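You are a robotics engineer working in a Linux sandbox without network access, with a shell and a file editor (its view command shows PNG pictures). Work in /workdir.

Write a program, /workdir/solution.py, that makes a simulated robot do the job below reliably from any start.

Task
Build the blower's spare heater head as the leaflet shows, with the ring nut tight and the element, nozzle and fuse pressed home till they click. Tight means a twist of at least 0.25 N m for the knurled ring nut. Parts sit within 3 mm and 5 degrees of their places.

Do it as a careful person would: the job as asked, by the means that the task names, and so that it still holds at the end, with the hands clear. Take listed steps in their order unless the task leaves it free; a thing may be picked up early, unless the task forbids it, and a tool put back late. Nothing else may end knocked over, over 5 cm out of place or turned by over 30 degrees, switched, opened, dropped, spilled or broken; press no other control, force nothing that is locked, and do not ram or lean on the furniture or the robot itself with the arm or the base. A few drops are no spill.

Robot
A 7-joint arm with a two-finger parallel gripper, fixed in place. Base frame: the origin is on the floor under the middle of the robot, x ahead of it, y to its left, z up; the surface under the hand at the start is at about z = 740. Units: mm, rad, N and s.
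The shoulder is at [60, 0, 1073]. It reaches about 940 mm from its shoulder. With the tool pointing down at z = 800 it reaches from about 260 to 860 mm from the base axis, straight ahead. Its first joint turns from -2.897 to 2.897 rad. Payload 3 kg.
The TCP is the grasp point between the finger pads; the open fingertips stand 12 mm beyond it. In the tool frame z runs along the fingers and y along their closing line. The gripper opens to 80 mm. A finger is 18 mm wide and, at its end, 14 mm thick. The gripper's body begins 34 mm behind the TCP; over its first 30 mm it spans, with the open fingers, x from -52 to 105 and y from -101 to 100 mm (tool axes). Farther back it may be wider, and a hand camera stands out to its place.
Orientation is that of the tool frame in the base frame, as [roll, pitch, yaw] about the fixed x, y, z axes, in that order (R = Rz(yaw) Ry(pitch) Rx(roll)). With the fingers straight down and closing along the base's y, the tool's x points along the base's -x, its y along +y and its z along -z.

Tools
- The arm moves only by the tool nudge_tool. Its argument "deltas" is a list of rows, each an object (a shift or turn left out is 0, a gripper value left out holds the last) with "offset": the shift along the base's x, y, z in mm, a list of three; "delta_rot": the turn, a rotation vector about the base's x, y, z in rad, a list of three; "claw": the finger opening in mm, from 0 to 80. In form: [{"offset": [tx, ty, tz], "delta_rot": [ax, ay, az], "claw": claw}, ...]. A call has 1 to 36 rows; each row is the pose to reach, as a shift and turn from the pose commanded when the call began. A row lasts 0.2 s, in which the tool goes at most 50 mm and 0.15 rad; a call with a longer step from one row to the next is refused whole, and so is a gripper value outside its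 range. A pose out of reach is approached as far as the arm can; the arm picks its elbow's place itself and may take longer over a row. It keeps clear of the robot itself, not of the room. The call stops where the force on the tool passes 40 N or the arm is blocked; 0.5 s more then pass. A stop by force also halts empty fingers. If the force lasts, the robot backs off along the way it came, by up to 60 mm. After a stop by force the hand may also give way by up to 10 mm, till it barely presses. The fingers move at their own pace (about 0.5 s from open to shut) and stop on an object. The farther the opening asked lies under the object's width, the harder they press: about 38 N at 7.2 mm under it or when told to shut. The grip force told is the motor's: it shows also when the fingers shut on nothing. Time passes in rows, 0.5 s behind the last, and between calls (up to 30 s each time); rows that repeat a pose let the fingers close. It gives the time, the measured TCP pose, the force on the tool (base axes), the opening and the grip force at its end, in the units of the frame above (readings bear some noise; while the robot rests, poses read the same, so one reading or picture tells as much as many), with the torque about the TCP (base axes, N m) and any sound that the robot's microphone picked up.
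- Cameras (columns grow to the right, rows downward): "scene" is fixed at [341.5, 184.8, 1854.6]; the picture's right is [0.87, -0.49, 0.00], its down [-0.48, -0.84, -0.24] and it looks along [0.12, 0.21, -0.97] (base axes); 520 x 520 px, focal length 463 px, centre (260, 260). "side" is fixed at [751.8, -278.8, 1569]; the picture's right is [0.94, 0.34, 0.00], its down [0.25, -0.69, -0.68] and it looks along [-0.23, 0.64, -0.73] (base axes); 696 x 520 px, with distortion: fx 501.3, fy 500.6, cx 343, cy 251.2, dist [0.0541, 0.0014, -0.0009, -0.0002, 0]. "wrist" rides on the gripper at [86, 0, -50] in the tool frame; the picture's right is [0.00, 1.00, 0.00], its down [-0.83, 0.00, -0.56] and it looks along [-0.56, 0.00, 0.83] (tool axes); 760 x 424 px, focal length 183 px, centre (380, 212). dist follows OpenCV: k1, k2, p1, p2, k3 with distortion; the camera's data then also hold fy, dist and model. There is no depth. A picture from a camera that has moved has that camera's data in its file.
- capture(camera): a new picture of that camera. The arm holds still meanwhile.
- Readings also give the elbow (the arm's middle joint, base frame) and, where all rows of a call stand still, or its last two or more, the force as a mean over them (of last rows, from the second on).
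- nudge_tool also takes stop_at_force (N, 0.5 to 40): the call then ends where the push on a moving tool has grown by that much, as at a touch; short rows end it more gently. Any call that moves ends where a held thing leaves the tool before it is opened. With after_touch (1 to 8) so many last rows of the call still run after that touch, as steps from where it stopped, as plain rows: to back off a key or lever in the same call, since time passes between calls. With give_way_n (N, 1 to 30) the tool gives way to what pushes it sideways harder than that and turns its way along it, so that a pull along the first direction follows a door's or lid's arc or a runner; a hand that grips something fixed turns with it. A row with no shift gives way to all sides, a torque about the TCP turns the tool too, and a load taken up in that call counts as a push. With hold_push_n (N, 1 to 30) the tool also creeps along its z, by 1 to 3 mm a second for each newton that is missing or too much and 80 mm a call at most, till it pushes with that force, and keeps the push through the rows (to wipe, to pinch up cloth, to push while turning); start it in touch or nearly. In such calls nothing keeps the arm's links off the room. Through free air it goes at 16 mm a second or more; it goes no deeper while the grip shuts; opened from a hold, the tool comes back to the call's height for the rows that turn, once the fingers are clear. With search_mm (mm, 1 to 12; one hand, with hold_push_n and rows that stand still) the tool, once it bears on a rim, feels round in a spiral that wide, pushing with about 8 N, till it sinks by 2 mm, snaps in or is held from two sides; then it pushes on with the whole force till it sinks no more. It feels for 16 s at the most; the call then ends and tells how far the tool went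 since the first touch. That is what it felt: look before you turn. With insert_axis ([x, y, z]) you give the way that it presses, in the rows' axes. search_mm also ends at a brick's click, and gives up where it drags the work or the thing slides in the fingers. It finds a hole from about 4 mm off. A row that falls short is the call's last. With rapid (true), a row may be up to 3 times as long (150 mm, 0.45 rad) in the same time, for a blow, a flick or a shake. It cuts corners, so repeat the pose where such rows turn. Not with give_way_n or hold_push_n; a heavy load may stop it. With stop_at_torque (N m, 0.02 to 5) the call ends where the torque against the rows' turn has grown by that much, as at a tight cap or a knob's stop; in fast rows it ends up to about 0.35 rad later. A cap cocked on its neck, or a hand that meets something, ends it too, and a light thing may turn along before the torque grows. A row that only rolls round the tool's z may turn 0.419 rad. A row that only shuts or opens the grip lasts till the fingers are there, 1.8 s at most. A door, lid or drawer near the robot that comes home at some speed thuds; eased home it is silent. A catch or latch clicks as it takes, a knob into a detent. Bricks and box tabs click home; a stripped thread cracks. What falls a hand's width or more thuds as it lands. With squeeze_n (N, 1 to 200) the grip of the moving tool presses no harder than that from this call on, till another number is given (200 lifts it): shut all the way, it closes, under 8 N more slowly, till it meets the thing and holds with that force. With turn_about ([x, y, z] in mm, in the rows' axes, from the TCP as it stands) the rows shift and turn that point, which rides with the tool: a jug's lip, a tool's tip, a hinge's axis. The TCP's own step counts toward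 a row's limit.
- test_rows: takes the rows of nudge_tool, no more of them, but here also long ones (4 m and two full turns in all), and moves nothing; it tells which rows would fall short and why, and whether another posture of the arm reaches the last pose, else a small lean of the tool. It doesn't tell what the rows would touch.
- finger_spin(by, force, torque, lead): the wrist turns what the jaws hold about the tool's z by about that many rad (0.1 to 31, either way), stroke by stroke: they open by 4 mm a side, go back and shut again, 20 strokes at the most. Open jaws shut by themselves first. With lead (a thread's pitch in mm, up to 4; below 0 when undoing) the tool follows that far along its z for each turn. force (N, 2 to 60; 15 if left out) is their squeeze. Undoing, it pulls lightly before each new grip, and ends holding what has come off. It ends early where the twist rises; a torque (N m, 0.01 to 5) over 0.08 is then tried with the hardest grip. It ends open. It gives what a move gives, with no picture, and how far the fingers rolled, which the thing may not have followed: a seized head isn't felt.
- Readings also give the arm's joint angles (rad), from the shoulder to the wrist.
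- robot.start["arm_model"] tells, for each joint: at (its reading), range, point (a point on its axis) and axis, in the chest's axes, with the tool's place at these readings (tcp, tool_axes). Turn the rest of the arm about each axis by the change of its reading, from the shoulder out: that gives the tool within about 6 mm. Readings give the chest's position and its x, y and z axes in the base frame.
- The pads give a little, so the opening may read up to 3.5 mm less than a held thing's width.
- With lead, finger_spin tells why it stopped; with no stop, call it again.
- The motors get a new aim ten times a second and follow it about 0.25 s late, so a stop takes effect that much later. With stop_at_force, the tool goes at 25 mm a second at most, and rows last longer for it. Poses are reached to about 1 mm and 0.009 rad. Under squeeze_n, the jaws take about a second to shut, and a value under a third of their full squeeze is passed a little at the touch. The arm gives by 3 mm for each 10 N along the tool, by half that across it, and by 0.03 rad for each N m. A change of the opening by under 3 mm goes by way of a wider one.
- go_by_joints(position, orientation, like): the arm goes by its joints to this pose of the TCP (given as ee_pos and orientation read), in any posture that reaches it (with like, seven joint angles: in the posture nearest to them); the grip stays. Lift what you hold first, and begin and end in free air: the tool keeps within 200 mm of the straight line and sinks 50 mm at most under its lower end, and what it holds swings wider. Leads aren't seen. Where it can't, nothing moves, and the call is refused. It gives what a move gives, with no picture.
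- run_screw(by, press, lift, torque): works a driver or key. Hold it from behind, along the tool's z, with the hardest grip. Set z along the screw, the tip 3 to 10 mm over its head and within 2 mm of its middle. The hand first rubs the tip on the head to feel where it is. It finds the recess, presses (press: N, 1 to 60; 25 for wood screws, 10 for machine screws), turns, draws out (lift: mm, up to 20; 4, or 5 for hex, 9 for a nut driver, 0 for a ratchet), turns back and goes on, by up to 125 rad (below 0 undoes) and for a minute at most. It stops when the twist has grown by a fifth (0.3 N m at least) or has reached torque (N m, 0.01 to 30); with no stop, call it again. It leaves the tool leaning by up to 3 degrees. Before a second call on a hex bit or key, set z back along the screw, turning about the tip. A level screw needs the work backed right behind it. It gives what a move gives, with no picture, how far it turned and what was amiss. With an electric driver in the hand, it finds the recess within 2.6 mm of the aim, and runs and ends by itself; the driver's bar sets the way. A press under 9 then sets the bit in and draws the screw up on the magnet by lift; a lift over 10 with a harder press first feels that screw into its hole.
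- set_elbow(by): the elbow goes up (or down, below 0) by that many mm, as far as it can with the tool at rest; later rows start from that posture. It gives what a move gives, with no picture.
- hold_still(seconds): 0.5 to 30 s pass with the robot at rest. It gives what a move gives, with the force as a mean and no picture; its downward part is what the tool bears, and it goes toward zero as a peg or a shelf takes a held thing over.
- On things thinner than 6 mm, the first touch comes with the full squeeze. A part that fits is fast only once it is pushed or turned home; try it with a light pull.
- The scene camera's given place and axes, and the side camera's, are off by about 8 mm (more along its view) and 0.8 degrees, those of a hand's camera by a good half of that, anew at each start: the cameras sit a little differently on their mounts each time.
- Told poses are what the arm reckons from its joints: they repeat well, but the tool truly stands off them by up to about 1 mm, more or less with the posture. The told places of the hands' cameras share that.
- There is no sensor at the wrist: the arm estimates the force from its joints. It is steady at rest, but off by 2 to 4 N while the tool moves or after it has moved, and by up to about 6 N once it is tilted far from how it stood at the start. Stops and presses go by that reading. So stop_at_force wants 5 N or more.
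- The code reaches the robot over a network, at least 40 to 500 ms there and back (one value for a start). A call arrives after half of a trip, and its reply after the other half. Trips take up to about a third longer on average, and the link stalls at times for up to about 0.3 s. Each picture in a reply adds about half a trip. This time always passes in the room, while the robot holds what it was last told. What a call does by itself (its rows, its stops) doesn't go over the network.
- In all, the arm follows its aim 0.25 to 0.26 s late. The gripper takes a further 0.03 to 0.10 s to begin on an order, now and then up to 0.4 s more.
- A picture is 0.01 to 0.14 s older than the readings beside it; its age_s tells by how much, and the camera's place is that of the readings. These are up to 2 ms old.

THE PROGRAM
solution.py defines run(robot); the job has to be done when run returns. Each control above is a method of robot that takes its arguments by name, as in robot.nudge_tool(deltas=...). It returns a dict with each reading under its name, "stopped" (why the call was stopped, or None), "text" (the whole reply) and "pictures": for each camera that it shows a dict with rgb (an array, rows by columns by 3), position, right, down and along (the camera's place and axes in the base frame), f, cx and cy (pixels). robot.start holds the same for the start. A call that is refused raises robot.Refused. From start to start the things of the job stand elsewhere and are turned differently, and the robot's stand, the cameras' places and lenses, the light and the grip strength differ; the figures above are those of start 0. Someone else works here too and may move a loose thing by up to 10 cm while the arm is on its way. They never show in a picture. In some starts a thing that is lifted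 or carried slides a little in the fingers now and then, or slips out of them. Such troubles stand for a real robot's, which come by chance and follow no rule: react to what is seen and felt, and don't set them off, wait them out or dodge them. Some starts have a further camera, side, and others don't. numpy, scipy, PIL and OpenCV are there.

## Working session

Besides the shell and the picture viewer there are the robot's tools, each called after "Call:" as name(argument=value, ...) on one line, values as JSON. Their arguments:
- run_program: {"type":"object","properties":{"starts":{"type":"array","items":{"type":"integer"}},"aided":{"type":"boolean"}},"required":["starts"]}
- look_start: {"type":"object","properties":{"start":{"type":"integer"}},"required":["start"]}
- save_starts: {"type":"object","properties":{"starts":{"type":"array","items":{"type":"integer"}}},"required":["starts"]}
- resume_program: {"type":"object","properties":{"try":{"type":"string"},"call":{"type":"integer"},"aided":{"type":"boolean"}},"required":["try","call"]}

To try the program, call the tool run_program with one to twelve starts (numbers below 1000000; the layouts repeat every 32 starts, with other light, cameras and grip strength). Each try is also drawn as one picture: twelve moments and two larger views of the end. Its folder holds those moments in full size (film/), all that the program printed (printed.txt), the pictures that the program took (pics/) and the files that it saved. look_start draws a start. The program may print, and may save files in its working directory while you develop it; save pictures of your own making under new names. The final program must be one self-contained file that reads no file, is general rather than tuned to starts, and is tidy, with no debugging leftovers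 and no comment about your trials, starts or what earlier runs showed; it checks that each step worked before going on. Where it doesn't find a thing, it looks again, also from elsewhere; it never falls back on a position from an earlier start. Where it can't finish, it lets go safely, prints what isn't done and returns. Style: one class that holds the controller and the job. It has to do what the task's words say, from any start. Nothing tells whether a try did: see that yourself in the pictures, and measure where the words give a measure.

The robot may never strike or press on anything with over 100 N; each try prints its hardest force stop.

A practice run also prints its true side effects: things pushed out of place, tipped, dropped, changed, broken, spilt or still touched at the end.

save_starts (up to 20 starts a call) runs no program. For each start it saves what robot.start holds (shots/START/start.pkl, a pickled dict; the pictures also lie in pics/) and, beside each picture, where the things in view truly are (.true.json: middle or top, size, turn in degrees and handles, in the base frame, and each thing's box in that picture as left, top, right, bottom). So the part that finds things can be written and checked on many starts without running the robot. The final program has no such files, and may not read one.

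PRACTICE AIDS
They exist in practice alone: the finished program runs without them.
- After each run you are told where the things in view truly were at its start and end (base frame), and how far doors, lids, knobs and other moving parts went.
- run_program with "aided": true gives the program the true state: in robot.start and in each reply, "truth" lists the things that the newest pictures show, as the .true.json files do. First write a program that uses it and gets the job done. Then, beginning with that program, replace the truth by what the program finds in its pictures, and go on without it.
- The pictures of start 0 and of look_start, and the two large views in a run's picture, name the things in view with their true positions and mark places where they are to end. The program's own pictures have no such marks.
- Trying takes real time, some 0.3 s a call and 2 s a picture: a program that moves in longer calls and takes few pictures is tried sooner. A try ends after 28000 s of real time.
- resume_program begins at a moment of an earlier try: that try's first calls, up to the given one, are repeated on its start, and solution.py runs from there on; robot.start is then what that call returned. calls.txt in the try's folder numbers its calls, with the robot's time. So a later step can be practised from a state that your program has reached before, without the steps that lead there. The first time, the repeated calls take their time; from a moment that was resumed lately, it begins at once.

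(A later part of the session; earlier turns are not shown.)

```bash
cd /workdir && ls -la . src dev runs | head -120 && wc -l src/*
```

```text
.:
total 112
drwxr-xr-x  9 agent agent  4096 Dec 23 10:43 .
drwxr-xr-x 22 root  root   4096 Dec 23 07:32 ..
drwxr-xr-x  2 agent agent  4096 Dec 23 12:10 dev
-rw-r--r--  1 agent agent   596 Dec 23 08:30 mont.py
drwxr-xr-x  2 agent agent  4096 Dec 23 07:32 pics
drwxr-xr-x 40 agent agent  4096 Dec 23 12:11 runs
drwxr-xr-x 34 agent agent  4096 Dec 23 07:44 shots
-rw-r--r--  1 agent agent 66308 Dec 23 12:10 solution.py
drwxr-xr-x  2 agent agent  4096 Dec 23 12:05 src
drwxr-xr-x  3 agent agent  4096 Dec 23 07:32 start0
-rw-r--r--  1 agent agent   874 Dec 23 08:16 tl.py
drwxr-xr-x  2 agent agent  4096 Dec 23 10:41 v

dev:
total 416
drwxr-xr-x 2 agent agent  4096 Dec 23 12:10 .
drwxr-xr-x 9 agent agent  4096 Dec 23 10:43 ..
-rw-r--r-- 1 agent agent 60902 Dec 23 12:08 all.py
-rw-r--r-- 1 agent agent  3241 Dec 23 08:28 base.py
-rw-r--r-- 1 agent agent  3934 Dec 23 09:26 base2.py
-rw-r--r-- 1 agent agent   278 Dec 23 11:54 cache_0.pkl
-rw-r--r-- 1 agent agent   278 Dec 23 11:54 cache_1.pkl
-rw-r--r-- 1 agent agent   278 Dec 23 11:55 cache_10.pkl
-rw-r--r-- 1 agent agent   278 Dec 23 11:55 cache_11.pkl
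-rw-r--r-- 1 agent agent   278 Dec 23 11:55 cache_12.pkl
-rw-r--r-- 1 agent agent   278 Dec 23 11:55 cache_13.pkl
-rw-r--r-- 1 agent agent   278 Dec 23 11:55 cache_14.pkl
-rw-r--r-- 1 agent agent   278 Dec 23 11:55 cache_15.pkl
-rw-r--r-- 1 agent agent   278 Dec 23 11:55 cache_16.pkl
-rw-r--r-- 1 agent agent   278 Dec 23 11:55 cache_17.pkl
-rw-r--r-- 1 agent agent   278 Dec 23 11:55 cache_18.pkl
-rw-r--r-- 1 agent agent   278 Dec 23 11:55 cache_19.pkl
-rw-r--r-- 1 agent agent   278 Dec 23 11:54 cache_2.pkl
-rw-r--r-- 1 agent agent   278 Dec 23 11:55 cache_20.pkl
-rw-r--r-- 1 agent agent   278 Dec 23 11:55 cache_21.pkl
-rw-r--r-- 1 agent agent   278 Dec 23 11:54 cache_3.pkl
-rw-r--r-- 1 agent agent   278 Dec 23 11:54 cache_4.pkl
-rw-r--r-- 1 agent agent   278 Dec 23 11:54 cache_5.pkl
-rw-r--r-- 1 agent agent   278 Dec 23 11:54 cache_6.pkl
-rw-r--r-- 1 agent agent   278 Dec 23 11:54 cache_7.pkl
-rw-r--r-- 1 agent agent   278 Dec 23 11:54 cache_8.pkl
-rw-r--r-- 1 agent agent   278 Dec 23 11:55 cache_9.pkl
-rw-r--r-- 1 agent agent  3656 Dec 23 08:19 cal.py
-rw-r--r-- 1 agent agent   770 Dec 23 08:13 e1.py
-rw-r--r-- 1 agent agent  1995 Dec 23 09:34 e10.py
-rw-r--r-- 1 agent agent  1790 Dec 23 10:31 e11.py
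-rw-r--r-- 1 agent agent  1588 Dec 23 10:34 e12.py
-rw-r--r-- 1 agent agent   587 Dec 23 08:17 e2.py
-rw-r--r-- 1 agent agent  1192 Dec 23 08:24 e3.py
-rw-r--r-- 1 agent agent  1425 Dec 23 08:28 e4.py
-rw-r--r-- 1 agent agent  1820 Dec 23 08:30 e5.py
-rw-r--r-- 1 agent agent   662 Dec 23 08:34 e6.py
-rw-r--r-- 1 agent agent  1426 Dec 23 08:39 e7.py
-rw-r--r-- 1 agent agent  1284 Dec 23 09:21 e8.py
-rw-r--r-- 1 agent agent  1255 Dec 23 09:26 e9.py
-rw-r--r-- 1 agent agent  1607 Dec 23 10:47 fake.py
-rw-r--r-- 1 agent agent  1368 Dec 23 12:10 hooks.py
-rw-r--r-- 1 agent agent  6130 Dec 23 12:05 lib.py
-rw-r--r-- 1 agent agent  1129 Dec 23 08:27 m1.py
-rw-r--r-- 1 agent agent   570 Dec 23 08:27 m2.py
-rw-r--r-- 1 agent agent  1072 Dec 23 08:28 m3.py
-rw-r--r-- 1 agent agent  2066 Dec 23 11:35 mounts.pkl
-rw-r--r-- 1 agent agent   182 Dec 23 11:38 s1.py
-rw-r--r-- 1 agent agent  1842 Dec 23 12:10 s2.py
-rw-r--r-- 1 agent agent  2561 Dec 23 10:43 t1.py
-rw-r--r-- 1 agent agent   684 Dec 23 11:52 t10.py
-rw-r--r-- 1 agent agent  1720 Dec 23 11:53 t11.py
-rw-r--r-- 1 agent agent   548 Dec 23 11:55 t12.py
-rw-r--r-- 1 agent agent   893 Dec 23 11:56 t13.py
-rw-r--r-- 1 agent agent   982 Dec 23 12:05 t14.py
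-rw-r--r-- 1 agent agent  1026 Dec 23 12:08 t15.py
-rw-r--r-- 1 agent agent   971 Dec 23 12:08 t16.py
-rw-r--r-- 1 agent agent  1536 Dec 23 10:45 t2.py
-rw-r--r-- 1 agent agent  1583 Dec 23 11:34 t3.py
-rw-r--r-- 1 agent agent   357 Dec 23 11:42 t4.py
-rw-r--r-- 1 agent agent  1609 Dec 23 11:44 t5.py
-rw-r--r-- 1 agent agent   884 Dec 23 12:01 t6.py
-rw-r--r-- 1 agent agent   528 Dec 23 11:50 t7.py
-rw-r--r-- 1 agent agent  1568 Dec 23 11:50 t8.py
-rw-r--r-- 1 agent agent   328 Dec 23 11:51 t9.py
-rw-r--r-- 1 agent agent  2597 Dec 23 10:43 tables.pkl
-rw-r--r-- 1 agent agent  2324 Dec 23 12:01 world_0.pkl
-rw-r--r-- 1 agent agent  2324 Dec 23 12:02 world_1.pkl
-rw-r--r-- 1 agent agent  2324 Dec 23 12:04 world_10.pkl
-rw-r--r-- 1 agent agent  2324 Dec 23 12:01 world_11.pkl
-rw-r--r-- 1 agent agent  2324 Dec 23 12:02 world_12.pkl
-rw-r--r-- 1 agent agent  2324 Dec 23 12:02 world_13.pkl
-rw-r--r-- 1 agent agent  2324 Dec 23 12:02 world_14.pkl
-rw-r--r-- 1 agent agent  2324 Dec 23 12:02 world_15.pkl
-rw-r--r-- 1 agent agent  2324 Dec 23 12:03 world_16.pkl
-rw-r--r-- 1 agent agent  2324 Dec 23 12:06 world_17.pkl
-rw-r--r-- 1 agent agent  2324 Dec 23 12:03 world_18.pkl
-rw-r--r-- 1 agent agent  2324 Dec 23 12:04 world_19.pkl
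-rw-r--r-- 1 agent agent  2324 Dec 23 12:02 world_2.pkl
-rw-r--r-- 1 agent agent  2324 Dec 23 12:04 world_20.pkl
-rw-r--r-- 1 agent agent  2324 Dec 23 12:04 world_21.pkl
-rw-r--r-- 1 agent agent  2324 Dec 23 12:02 world_3.pkl
-rw-r--r-- 1 agent agent  2324 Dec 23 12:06 world_4.pkl
-rw-r--r-- 1 agent agent  2324 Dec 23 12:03 world_5.pkl
-rw-r--r-- 1 agent agent  2324 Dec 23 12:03 world_6.pkl
-rw-r--r-- 1 agent agent  2324 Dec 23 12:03 world_7.pkl
-rw-r--r-- 1 agent agent  2324 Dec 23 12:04 world_8.pkl
-rw-r--r-- 1 agent agent  2324 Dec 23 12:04 world_9.pkl
-rw-r--r-- 1 agent agent   184 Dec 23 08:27 x007.npy

runs:
total 160
drwxr-xr-x 40 agent agent 4096 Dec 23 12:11 .
drwxr-xr-x  9 agent agent 4096 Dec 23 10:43 ..
drwxr-xr-x  3 agent agent 4096 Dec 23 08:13 003_start2
drwxr-xr-x  4 agent agent 4096 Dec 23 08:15 004_start1
drwxr-xr-x  4 agent agent 4096 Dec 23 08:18 005_start11
drwxr-xr-x  4 agent agent 4096 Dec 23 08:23 006_start8
drwxr-xr-x  4 agent agent 4096 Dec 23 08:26 007_start8
drwxr-xr-x  4 agent agent 4096 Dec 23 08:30 008_start1
drwxr-xr-x  4 agent agent 4096 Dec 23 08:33 009_start1
drwxr-xr-x  4 agent agent 4096 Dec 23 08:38 010_start1
drwxr-xr-x  4 agent agent 4096 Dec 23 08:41 011_start1
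  113 src/a_geom.py
  245 src/b1_model.py
  139 src/b2_arm.py
  133 src/c_table.py
  160 src/d_find.py
  252 src/f_control.py
  123 src/g_look.py
   83 src/h_job.py
 1248 total
```

```bash
cd /workdir && cat src/a_geom.py src/b1_model.py
```

```text
"""Builds the blower's spare heater head: element, sleeve, disc, guard, ring nut, nozzle, fuse.

Lengths are in mm and angles in rad, in the robot's base frame unless said otherwise.
"""
import functools
import itertools
from types import SimpleNamespace as Record

import cv2
import numpy as np
from scipy import ndimage
from scipy.optimize import least_squares
from scipy.spatial.transform import Rotation

UP = np.array([0.0, 0.0, 1.0])
TOOL_DOWN = np.diag([-1.0, 1.0, -1.0])
TABLE_Z = 740.0
TABLE_HALF = np.array([400.0, 600.0])
SEEN = 0.33                                 # the least support of an outline that is really there


# ---------------------------------------------------------------- geometry

def unit(v):
    return v / np.maximum(np.linalg.norm(v, axis=-1, keepdims=True), 1e-9)


def rot(vector):
    return Rotation.from_rotvec(vector).as_matrix()


def rot_vector(R):
    return Rotation.from_matrix(R).as_rotvec()


def rot_z(angle):
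    return rot(np.multiply.outer(angle, UP))


def wrap(angle, period=2 * np.pi):
    return (angle + period / 2) % period - period / 2


def heading(angle):
    return np.stack([np.cos(angle), np.sin(angle), np.zeros_like(angle)], -1)


def at_height(point, z):
    return np.array([point[0], point[1], z], float)


def swing(a, b):
    """The shortest turn that takes direction a to direction b, as a rotation vector."""
    axis = np.cross(a, b)
    return unit(axis) * np.arctan2(np.linalg.norm(axis), np.dot(a, b))


def tool_axes(side, lean=0.0):
    """Hand leaning toward the compass angle `side`, camera on top (below if lean < 0)."""
    return rot_z(side) @ rot([0.0, lean, 0.0]) @ TOOL_DOWN


def grid(*axes):
    return np.stack(np.meshgrid(*axes, indexing="ij"), -1).reshape(-1, len(axes))


# ---------------------------------------------------------------- pictures

def make_view(picture):
    """A pinhole view with log colours; o and A are the camera's place and axes."""
    K = np.array([[picture["f"], 0, picture["cx"] - 0.5],
                  [0, picture.get("fy", picture["f"]), picture["cy"] - 0.5], [0, 0, 1.0]])
    rgb = np.ascontiguousarray(picture["rgb"]).astype(np.float32)
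    if picture.get("dist") is not None:
        rgb = cv2.undistort(rgb, K, np.array(picture["dist"], float))
    A = Rotation.from_matrix(np.stack([picture[k] for k in ("right", "down", "along")], 1))
    return Record(log=np.log(rgb + 8), soft=cv2.GaussianBlur(rgb, (0, 0), 0.6), K=K, A=A.as_matrix(),
                  o=np.array(picture["position"], float), free=(rgb.max(2) > 0).astype(np.float32), maps={})


def project(view, points):
    h = (points - view.o) @ (view.A @ view.K.T)
    return h[..., :2] / np.maximum(h[..., 2:], 1e-3)


def rays(view, pixels):
    pixels = np.asarray(pixels, float)
    return np.concatenate([pixels, np.ones_like(pixels[..., :1])], -1) @ np.linalg.inv(view.K).T @ view.A.T


def onto_level(view, pixels, z):
    d = rays(view, pixels)
    return view.o + d * (z - view.o[2]) / d[..., 2:]


def sample(image, pixels):
    """Bilinear samples of an image at an array of pixel places (0 outside)."""
    flat = np.clip(pixels.reshape(-1, 2), -9, 9999).astype(np.float32)
    padded = np.pad(flat, ((0, -len(flat) % 512 + 512), (0, 0))).reshape(-1, 512, 2)
    values = cv2.remap(image, padded, None, cv2.INTER_LINEAR)
    return values.reshape((-1,) + image.shape[2:])[:len(flat)].reshape(pixels.shape[:-1] + image.shape[2:])


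def tones(log):
    """Brightness, redness and blueness of log colours."""
    r, g, b = np.moveaxis(log, -1, 0)
    return np.stack([(r + g + b) / 3, r - g, b - g], -1)


def plan_points(centre, yaw, half, cell, z=TABLE_Z):
    """A level grid of points round `centre`; the first index runs along the heading `yaw`."""
    a, b = (np.arange(-(h // cell), h // cell + 1) * cell for h in np.broadcast_to(half, 2))
    return at_height(centre, z) + a[:, None, None] * heading(yaw) + b[None, :, None] * heading(yaw + np.pi / 2)


# ---------------------------------------------------------------- poses and solids

def pose(p, R=np.eye(3)):
    return Record(p=np.asarray(p, float), R=np.asarray(R, float))


def compose(a, b):
    return pose(a.p + a.R @ b.p, a.R @ b.R)


def inverse(a):
    return pose(-a.R.T @ a.p, a.R.T)


def between(a, b, t):
    return pose(a.p + t * (b.p - a.p), rot(t * rot_vector(b.R @ a.R.T)) @ a.R)


def gap(a, b):
    """How far two poses are apart, a radian counting as 100 mm."""
    return np.linalg.norm(a.p - b.p) + 100 * np.linalg.norm(rot_vector(a.R @ b.R.T))


def yaw_of(frame):
    return np.arctan2(frame.R[1, 0], frame.R[0, 0])


def tilt_of(frame):
    return np.arccos(np.clip(frame.R[2, 2], -1, 1))


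def block(centre, half, turn=(0, 0, 0), round=False):
    """A box, or a cylinder along its own z."""
    return Record(p=np.array(centre, float), R=rot(turn), half=np.array(half, float), round=round)


def column(foot, radius, z0, z1):
    return block(at_height(foot, (z0 + z1) / 2), [radius, radius, (z1 - z0) / 2], round=True)


def placed(frame, solids):
    return [Record(p=frame.p + frame.R @ s.p, R=frame.R @ s.R, half=s.half, round=s.round) for s in solids]


def distance(solid, points):
    d = np.abs((points - solid.p) @ solid.R)
    if solid.round:
        d = np.stack([np.hypot(d[..., 0], d[..., 1]), d[..., 2]], -1) - solid.half[1:]
    else:
        d = d - solid.half
    return np.sqrt((np.maximum(d, 0) ** 2).sum(-1)) + np.minimum(d.max(-1), 0)


def clearance(solids, points, radii=0.0, cap=40.0):
    """For each set of points (first index) the least distance to the solids, up to `cap`."""
    least = np.full(len(points), cap)
    middle = (points.max(1) + points.min(1)) / 2
    reach = (np.linalg.norm(points - middle[:, None], axis=2) + radii).max(1)
    for solid in solids:
        near = np.flatnonzero(distance(solid, middle) - reach < least)
        if len(near):
            least[near] = np.minimum(least[near], (distance(solid, points[near]) - radii).min(1))
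    return least


def hidden(solids, eye, points, margin):
    """Which points the solids, grown by `margin`, hide from the eye."""
    behind = np.zeros(len(points), bool)
    for solid in solids:
        a, d, half = (eye - solid.p) @ solid.R, (points - eye) @ solid.R + 1e-9, solid.half + margin
        enter, leave = np.sort([(-half - a) / d, (half - a) / d], axis=0)
        enter, leave = np.maximum(enter.max(1), 0), np.minimum(leave.min(1), 1)
        if solid.round:
            square, along = (d[:, :2] ** 2).sum(1), d[:, :2] @ a[:2]
            root = np.sqrt(np.maximum(along ** 2 - square * (a[:2] @ a[:2] - half[0] ** 2), 0))
            enter, leave = np.maximum(enter, (-along - root) / square), np.minimum(leave, (root - along) / square)
        behind |= enter < leave
    return behind


# ---------------------------------------------------------------- the things and their shapes

def ring(radius, z, count=8, centre=(0, 0)):
    return at_height(centre, z) + radius * heading((np.arange(count) + 0.5) * 2 * np.pi / count)


def rod(z0, z1, count=6):
    return np.linspace(z0, z1, count)[:, None] * UP


def circle(radius, z, centre=(0, 0)):
    """An edge as rows of a point and its tangent."""
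    points = ring(radius, z, int(np.clip(2.2 * radius, 10, 44)), centre)
    return np.hstack([points, unit(np.cross(UP, points - at_height(centre, z)))])


def segment(a, b, count):
    return np.hstack([np.linspace(a, b, count), np.tile(unit(b - a), (count, 1))])


def rectangle(half, z, count, centre=(0, 0)):
    corners = at_height(centre, z) + np.array([(-1, -1, 0), (1, -1, 0), (1, 1, 0), (-1, 1, 0)]) * [*half, 0]
    return np.vstack([segment(a + 0.07 * (b - a), b + 0.07 * (a - b), count)
                      for a, b in zip(corners, np.roll(corners, -1, 0))])


def shape(solids, edges, probes, **more):
    """A thing: its solids, its crisp edges, and (colour, weight, points) that tell it from the rest."""
    return Record(**{**dict(solids=solids, inner=solids, edges=np.vstack(edges), probes=probes, walls=[],
                            core=np.array([solids[0].p]), postures=[]), **more})


def round_part(profile, rims, probes, lying=None):
    """A part given by its outer (radius, height) profile from the foot up and its visible rims."""
    profile = np.array(profile, float)
    radius, length = profile.max(0)
    walls = [(a, b) for a, b in zip(profile, profile[1:]) if b[1] > a[1]]
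    outer, inner = [], []
    for a, b in walls:
        steps = np.linspace(a, b, 2 + int(abs(a[0] - b[0]) // 4))
        for (r0, z0), (r1, z1) in zip(steps, steps[1:]):
            outer.append(column((0, 0), max(r0, r1), z0, z1))
            inner.append(column((0, 0), min(r0, r1), z0, z1))
    postures = [(np.eye(3), 0.0, probes)]
    if lying:
        postures += [(rot_z(yaw) @ rot([0, np.pi / 2, 0]), radius, lying) for yaw in np.arange(24) * np.pi / 12]
    skin = [ring(r, z, 12) for a, b in walls for r, z in np.linspace(a, b, 2 + int((b[1] - a[1]) // 15))]
    return shape(outer, [circle(*rim) for rim in rims], probes, inner=inner, walls=walls, postures=postures,
                 radius=radius, length=length, core=rod(0.3 * length, 0.8 * length, 3), skin=np.vstack(skin))


def turning(thing):
    thing.postures = [(rot_z(yaw), 0.0, thing.probes) for yaw in np.arange(72) * np.pi / 36]
    return thing


def flanks(offset, z0, z1):
    return np.vstack([rod(z0, z1, 4) + [0, side * offset, 0] for side in (-1, 1)])


def board(fixtures, edges):
    tops = np.array([solid.p + solid.half * [0.6, 0, 1] * [side, 1, 1] for solid in fixtures for side in (-1, 1)])
    return turning(shape([block([0, 0, 4.5], [100, 90, 4.5])] + fixtures, [rectangle((100, 90), 9, 14)] + edges,
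                         [("green", 0.8, rectangle((90, 80), 9, 5)[:, :3]), ("tan", 0.3, tops),
                          ("green", -0.8, rectangle((110, 100), 9, 5)[:, :3])]))


def leaflet():
    """The leaning sheet and the space behind it, from the middle of its lower edge; x points back."""
    slope = rot([0, 0.48 - np.pi / 2, 0])
    margin = grid((8, 24, 70, 130), (-200, -30, 30, 200), [0.0]) @ slope.T
    beside = np.vstack([grid([-14], np.linspace(-195, 195, 10), [0.0]), grid((5, 20, 35), (-224, 224), [0.0])])
    return turning(shape([block(slope @ [148, 0, -30], [149, 211, 30], [0, 0.48 - np.pi / 2, 0]),
                          block([140, 0, 100], [52, 211, 100])],
                         [np.kron(np.eye(2), slope).dot(rectangle((148, 210), 0, 20, (148, 0)).T).T],
                         [("pale", 1.0, margin), ("pale", -1.0, beside)]))


def housing():
    bolts = grid((-61, 61), (-51, 51), [15.0])
    plate = np.array([(45, 30, 12), (20, 50, 12), (-60, 25, 12), (-62, -25, 12), (65, -33, 12), (68, 15, 12)])
    thing = turning(shape(
        [block([0, 0, 6], [75, 65, 6]), column(TOWER, 31, 12, 55), column(TOWER, 24.4, 55, 76),
         column(HOLDER, 12.7, 12, 45.5), block([25, -10, 26], [12, 5, 14]),
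         block([-15, 30, 34], [16, 16, 29], [np.pi / 2, 0, 0], round=True)],
        [rectangle((75, 65), 12, 12), rectangle((35, 6.5), 12, 5, (0, -55)), circle(24.45, 76, TOWER),
         circle(17, 74.6, TOWER), circle(12.8, 45.5, HOLDER), circle(8.1, 44, HOLDER)]
        + [circle(4.3, 15.5, bolt) for bolt in bolts],
        [("light", 0.5, ring(21.5, 76, 10, TOWER)), ("light", -0.6, plate), ("light", 0.3, bolts),
         ("tan", 0.4, grid((-28, -10, 10, 28), [-55], [12.0]))]))
    thing.inner = [s for s in thing.solids[:2] + thing.solids[4:]] + [column(TOWER, 24.4, 55, 74), column(HOLDER, 12.7, 12, 43.5)]
    return thing


TOWER = np.array([-15.0, -10.0, 0.0])       # places on the housing, from the middle of its foot
HOLDER = np.array([46.0, -10.0, 0.0])
SHAPES = {
    "leaflet": leaflet(),
    "element board": board([block([50, 45, 17], [25, 25, 8]), column((50, 45), 17, 25, 35),
                            column((-50, 45), 13, 9, 29)], [circle(13, 29, (-50, 45))]),
    "guard board": board([block([-50, -45, 17], [19, 19, 8]), column((-50, 45), 16.5, 9, 31)],
                         [circle(16.5, 31, (-50, 45)), rectangle((19, 19), 25, 4, (-50, -45))]),
    "housing": housing(),
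    "sleeve": round_part(
        [(16.6, 0), (16.6, 91)], [(16.6, 0), (16.6, 91), (13.5, 91), (13.5, 0)],
        [("amber", 0.7, rod(10, 60)), ("amber", 0.6, ring(15, 90)), ("amber", -0.5, ring(27, 91))],
        [("amber", 1.0, rod(5, 86)), ("amber", -1.0, flanks(25, 10, 80))]),
    "nozzle": round_part(
        [(22.3, 0), (23, 20), (10.5, 45), (10.5, 52)], [(22.3, 0), (10.5, 52), (8.7, 52)],
        [("copper", 0.7, ring(17, 26)), ("copper", 0.4, ring(9, 50)), ("copper", -0.7, ring(33, 12))],
        [("copper", 0.5, rod(5, 47)), ("copper", 0.5, flanks(16, 4, 18)), ("copper", -1.0, flanks(22, 42, 54))]),
    "fuse": round_part(
        [(7, 0), (7, 10.5), (8, 10.5), (8, 40)], [(7, 0), (8, 10.5), (8, 40)],
        [("blue", 1.0, rod(20, 40)), ("blue", -0.6, ring(16, 40))],
        [("blue", 1.0, rod(14, 37)), ("tan", 0.3, rod(2, 6, 2)), ("blue", -1.0, flanks(15, 10, 40))]),
    "guard": round_part(
        [(24.5, 0), (24.5, 3), (21.8, 3), (21.8, 105), (19.4, 105), (19.4, 121)],
        [(24.5, 0), (24.5, 3), (19.4, 120.5), (17.4, 121)],
        [("light", 1.0, ring(19, 121, 12)), ("light", -1.0, ring(10, 121))],
        [("light", 1.2, np.vstack([rod(5, 116), flanks(10, 10, 110)])), ("light", -1.2, flanks(29, 10, 110))]),
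    "element": round_part(
        [(8, 0), (8, 10), (12.8, 10), (12.8, 98), (11, 102), (2.9, 102), (2.9, 115), (1.5, 118)],
        [(12.8, 10), (11, 102), (2.9, 102), (1.5, 118)],
        [("pale", 0.7, ring(7, 102, 6)), ("pale", 0.4, rod(50, 95)), ("pale", -1.0, ring(22, 102))],
        [("pale", 0.8, rod(14, 98)), ("pale", -1.2, flanks(21, 15, 95))]),
    "disc": round_part(
        [(16, 0), (16, 11)], [(16, 0), (16, 11), (3.3, 11)],
        [("pale", 1.3, np.vstack([ring(14, 11), ring(5, 11, 4)])), ("pale", -1.3, ring(24, 10))]),
    "nut": round_part(
        [(28.5, 0), (28.5, 20.6)], [(28.5, 0), (28.2, 20.6), (22.4, 20.6)],
        [("light", -2.0, ring(26, 18, 12)), ("light", 1.4, ring(39, 12, 12)), ("light", 0.6, ring(6, 6, 4))]),
}
NUT_REST = 70.0                             # the height at which the nut lies on the thread's start
ELEMENT_STAND = pose([50, 45, 11])          # where the element stands on its board


def fitting(on, place, mouth, width, grips, click=0.0):
    """How a part goes on: onto what, its foot's final place on the housing, the height at which it first
    meets anything, its width, its grips as (lean in degrees, height of the TCP, TCP's distance from the axis)
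    and the push that clicks it home."""
    return Record(on=on, seat=pose(place), mouth=mouth, width=width, click=click,
                  grips=[(np.radians(lean), height, out * np.sign(lean)) for lean, height, out in grips])


def long_grips(height):
    return [(lean, height, 0) for lean in (0, 20, -20, 35, -35, -50, -65)] + [
        (lean, height - 4, out) for lean in (70, -80, 90) for out in (0, 4)]


FITTINGS = {                                # in the leaflet's order
    "element": fitting("housing", TOWER + 54 * UP, 76, 25.6, long_grips(94), click=10.0),
    "sleeve": fitting("element", TOWER + 64 * UP, 172, 33, long_grips(80)),
    "disc": fitting("element", TOWER + 156 * UP, 172, 32,
                    [(0, 13.5, 0), (20, 16, -3), (-20, 16, -3), (35, 16.5, -1), (-35, 16.5, -1)]),
    "guard": fitting("sleeve", TOWER + 76 * UP, 172, 44, long_grips(94)[:1] + long_grips(97)[1:]),
    "nut": fitting("guard", TOWER + 64 * UP, 197, 57, [(50, 18, 3), (50, 22, 3), (42, 18, 3), (42, 22, 2)]),
    "nozzle": fitting("guard", TOWER + 181 * UP, 197, 46,
                      [(0, 21, 0), (20, 22, 0), (-20, 22, 0), (35, 20, 0), (-35, 20, 0), (70, 15, 0), (90, 14, 0)],
                      click=14.0),
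    "fuse": fitting("housing", HOLDER + 30.3 * UP, 46, 16,
                    [(50, 37, 0), (60, 37, 0), (-35, 37, 0), (-45, 37, 0), (40, 37, 0), (-45, 36, 8.5), (-55, 36, 8.5),
                     (70, 36, 8)], click=6.0),
}
```

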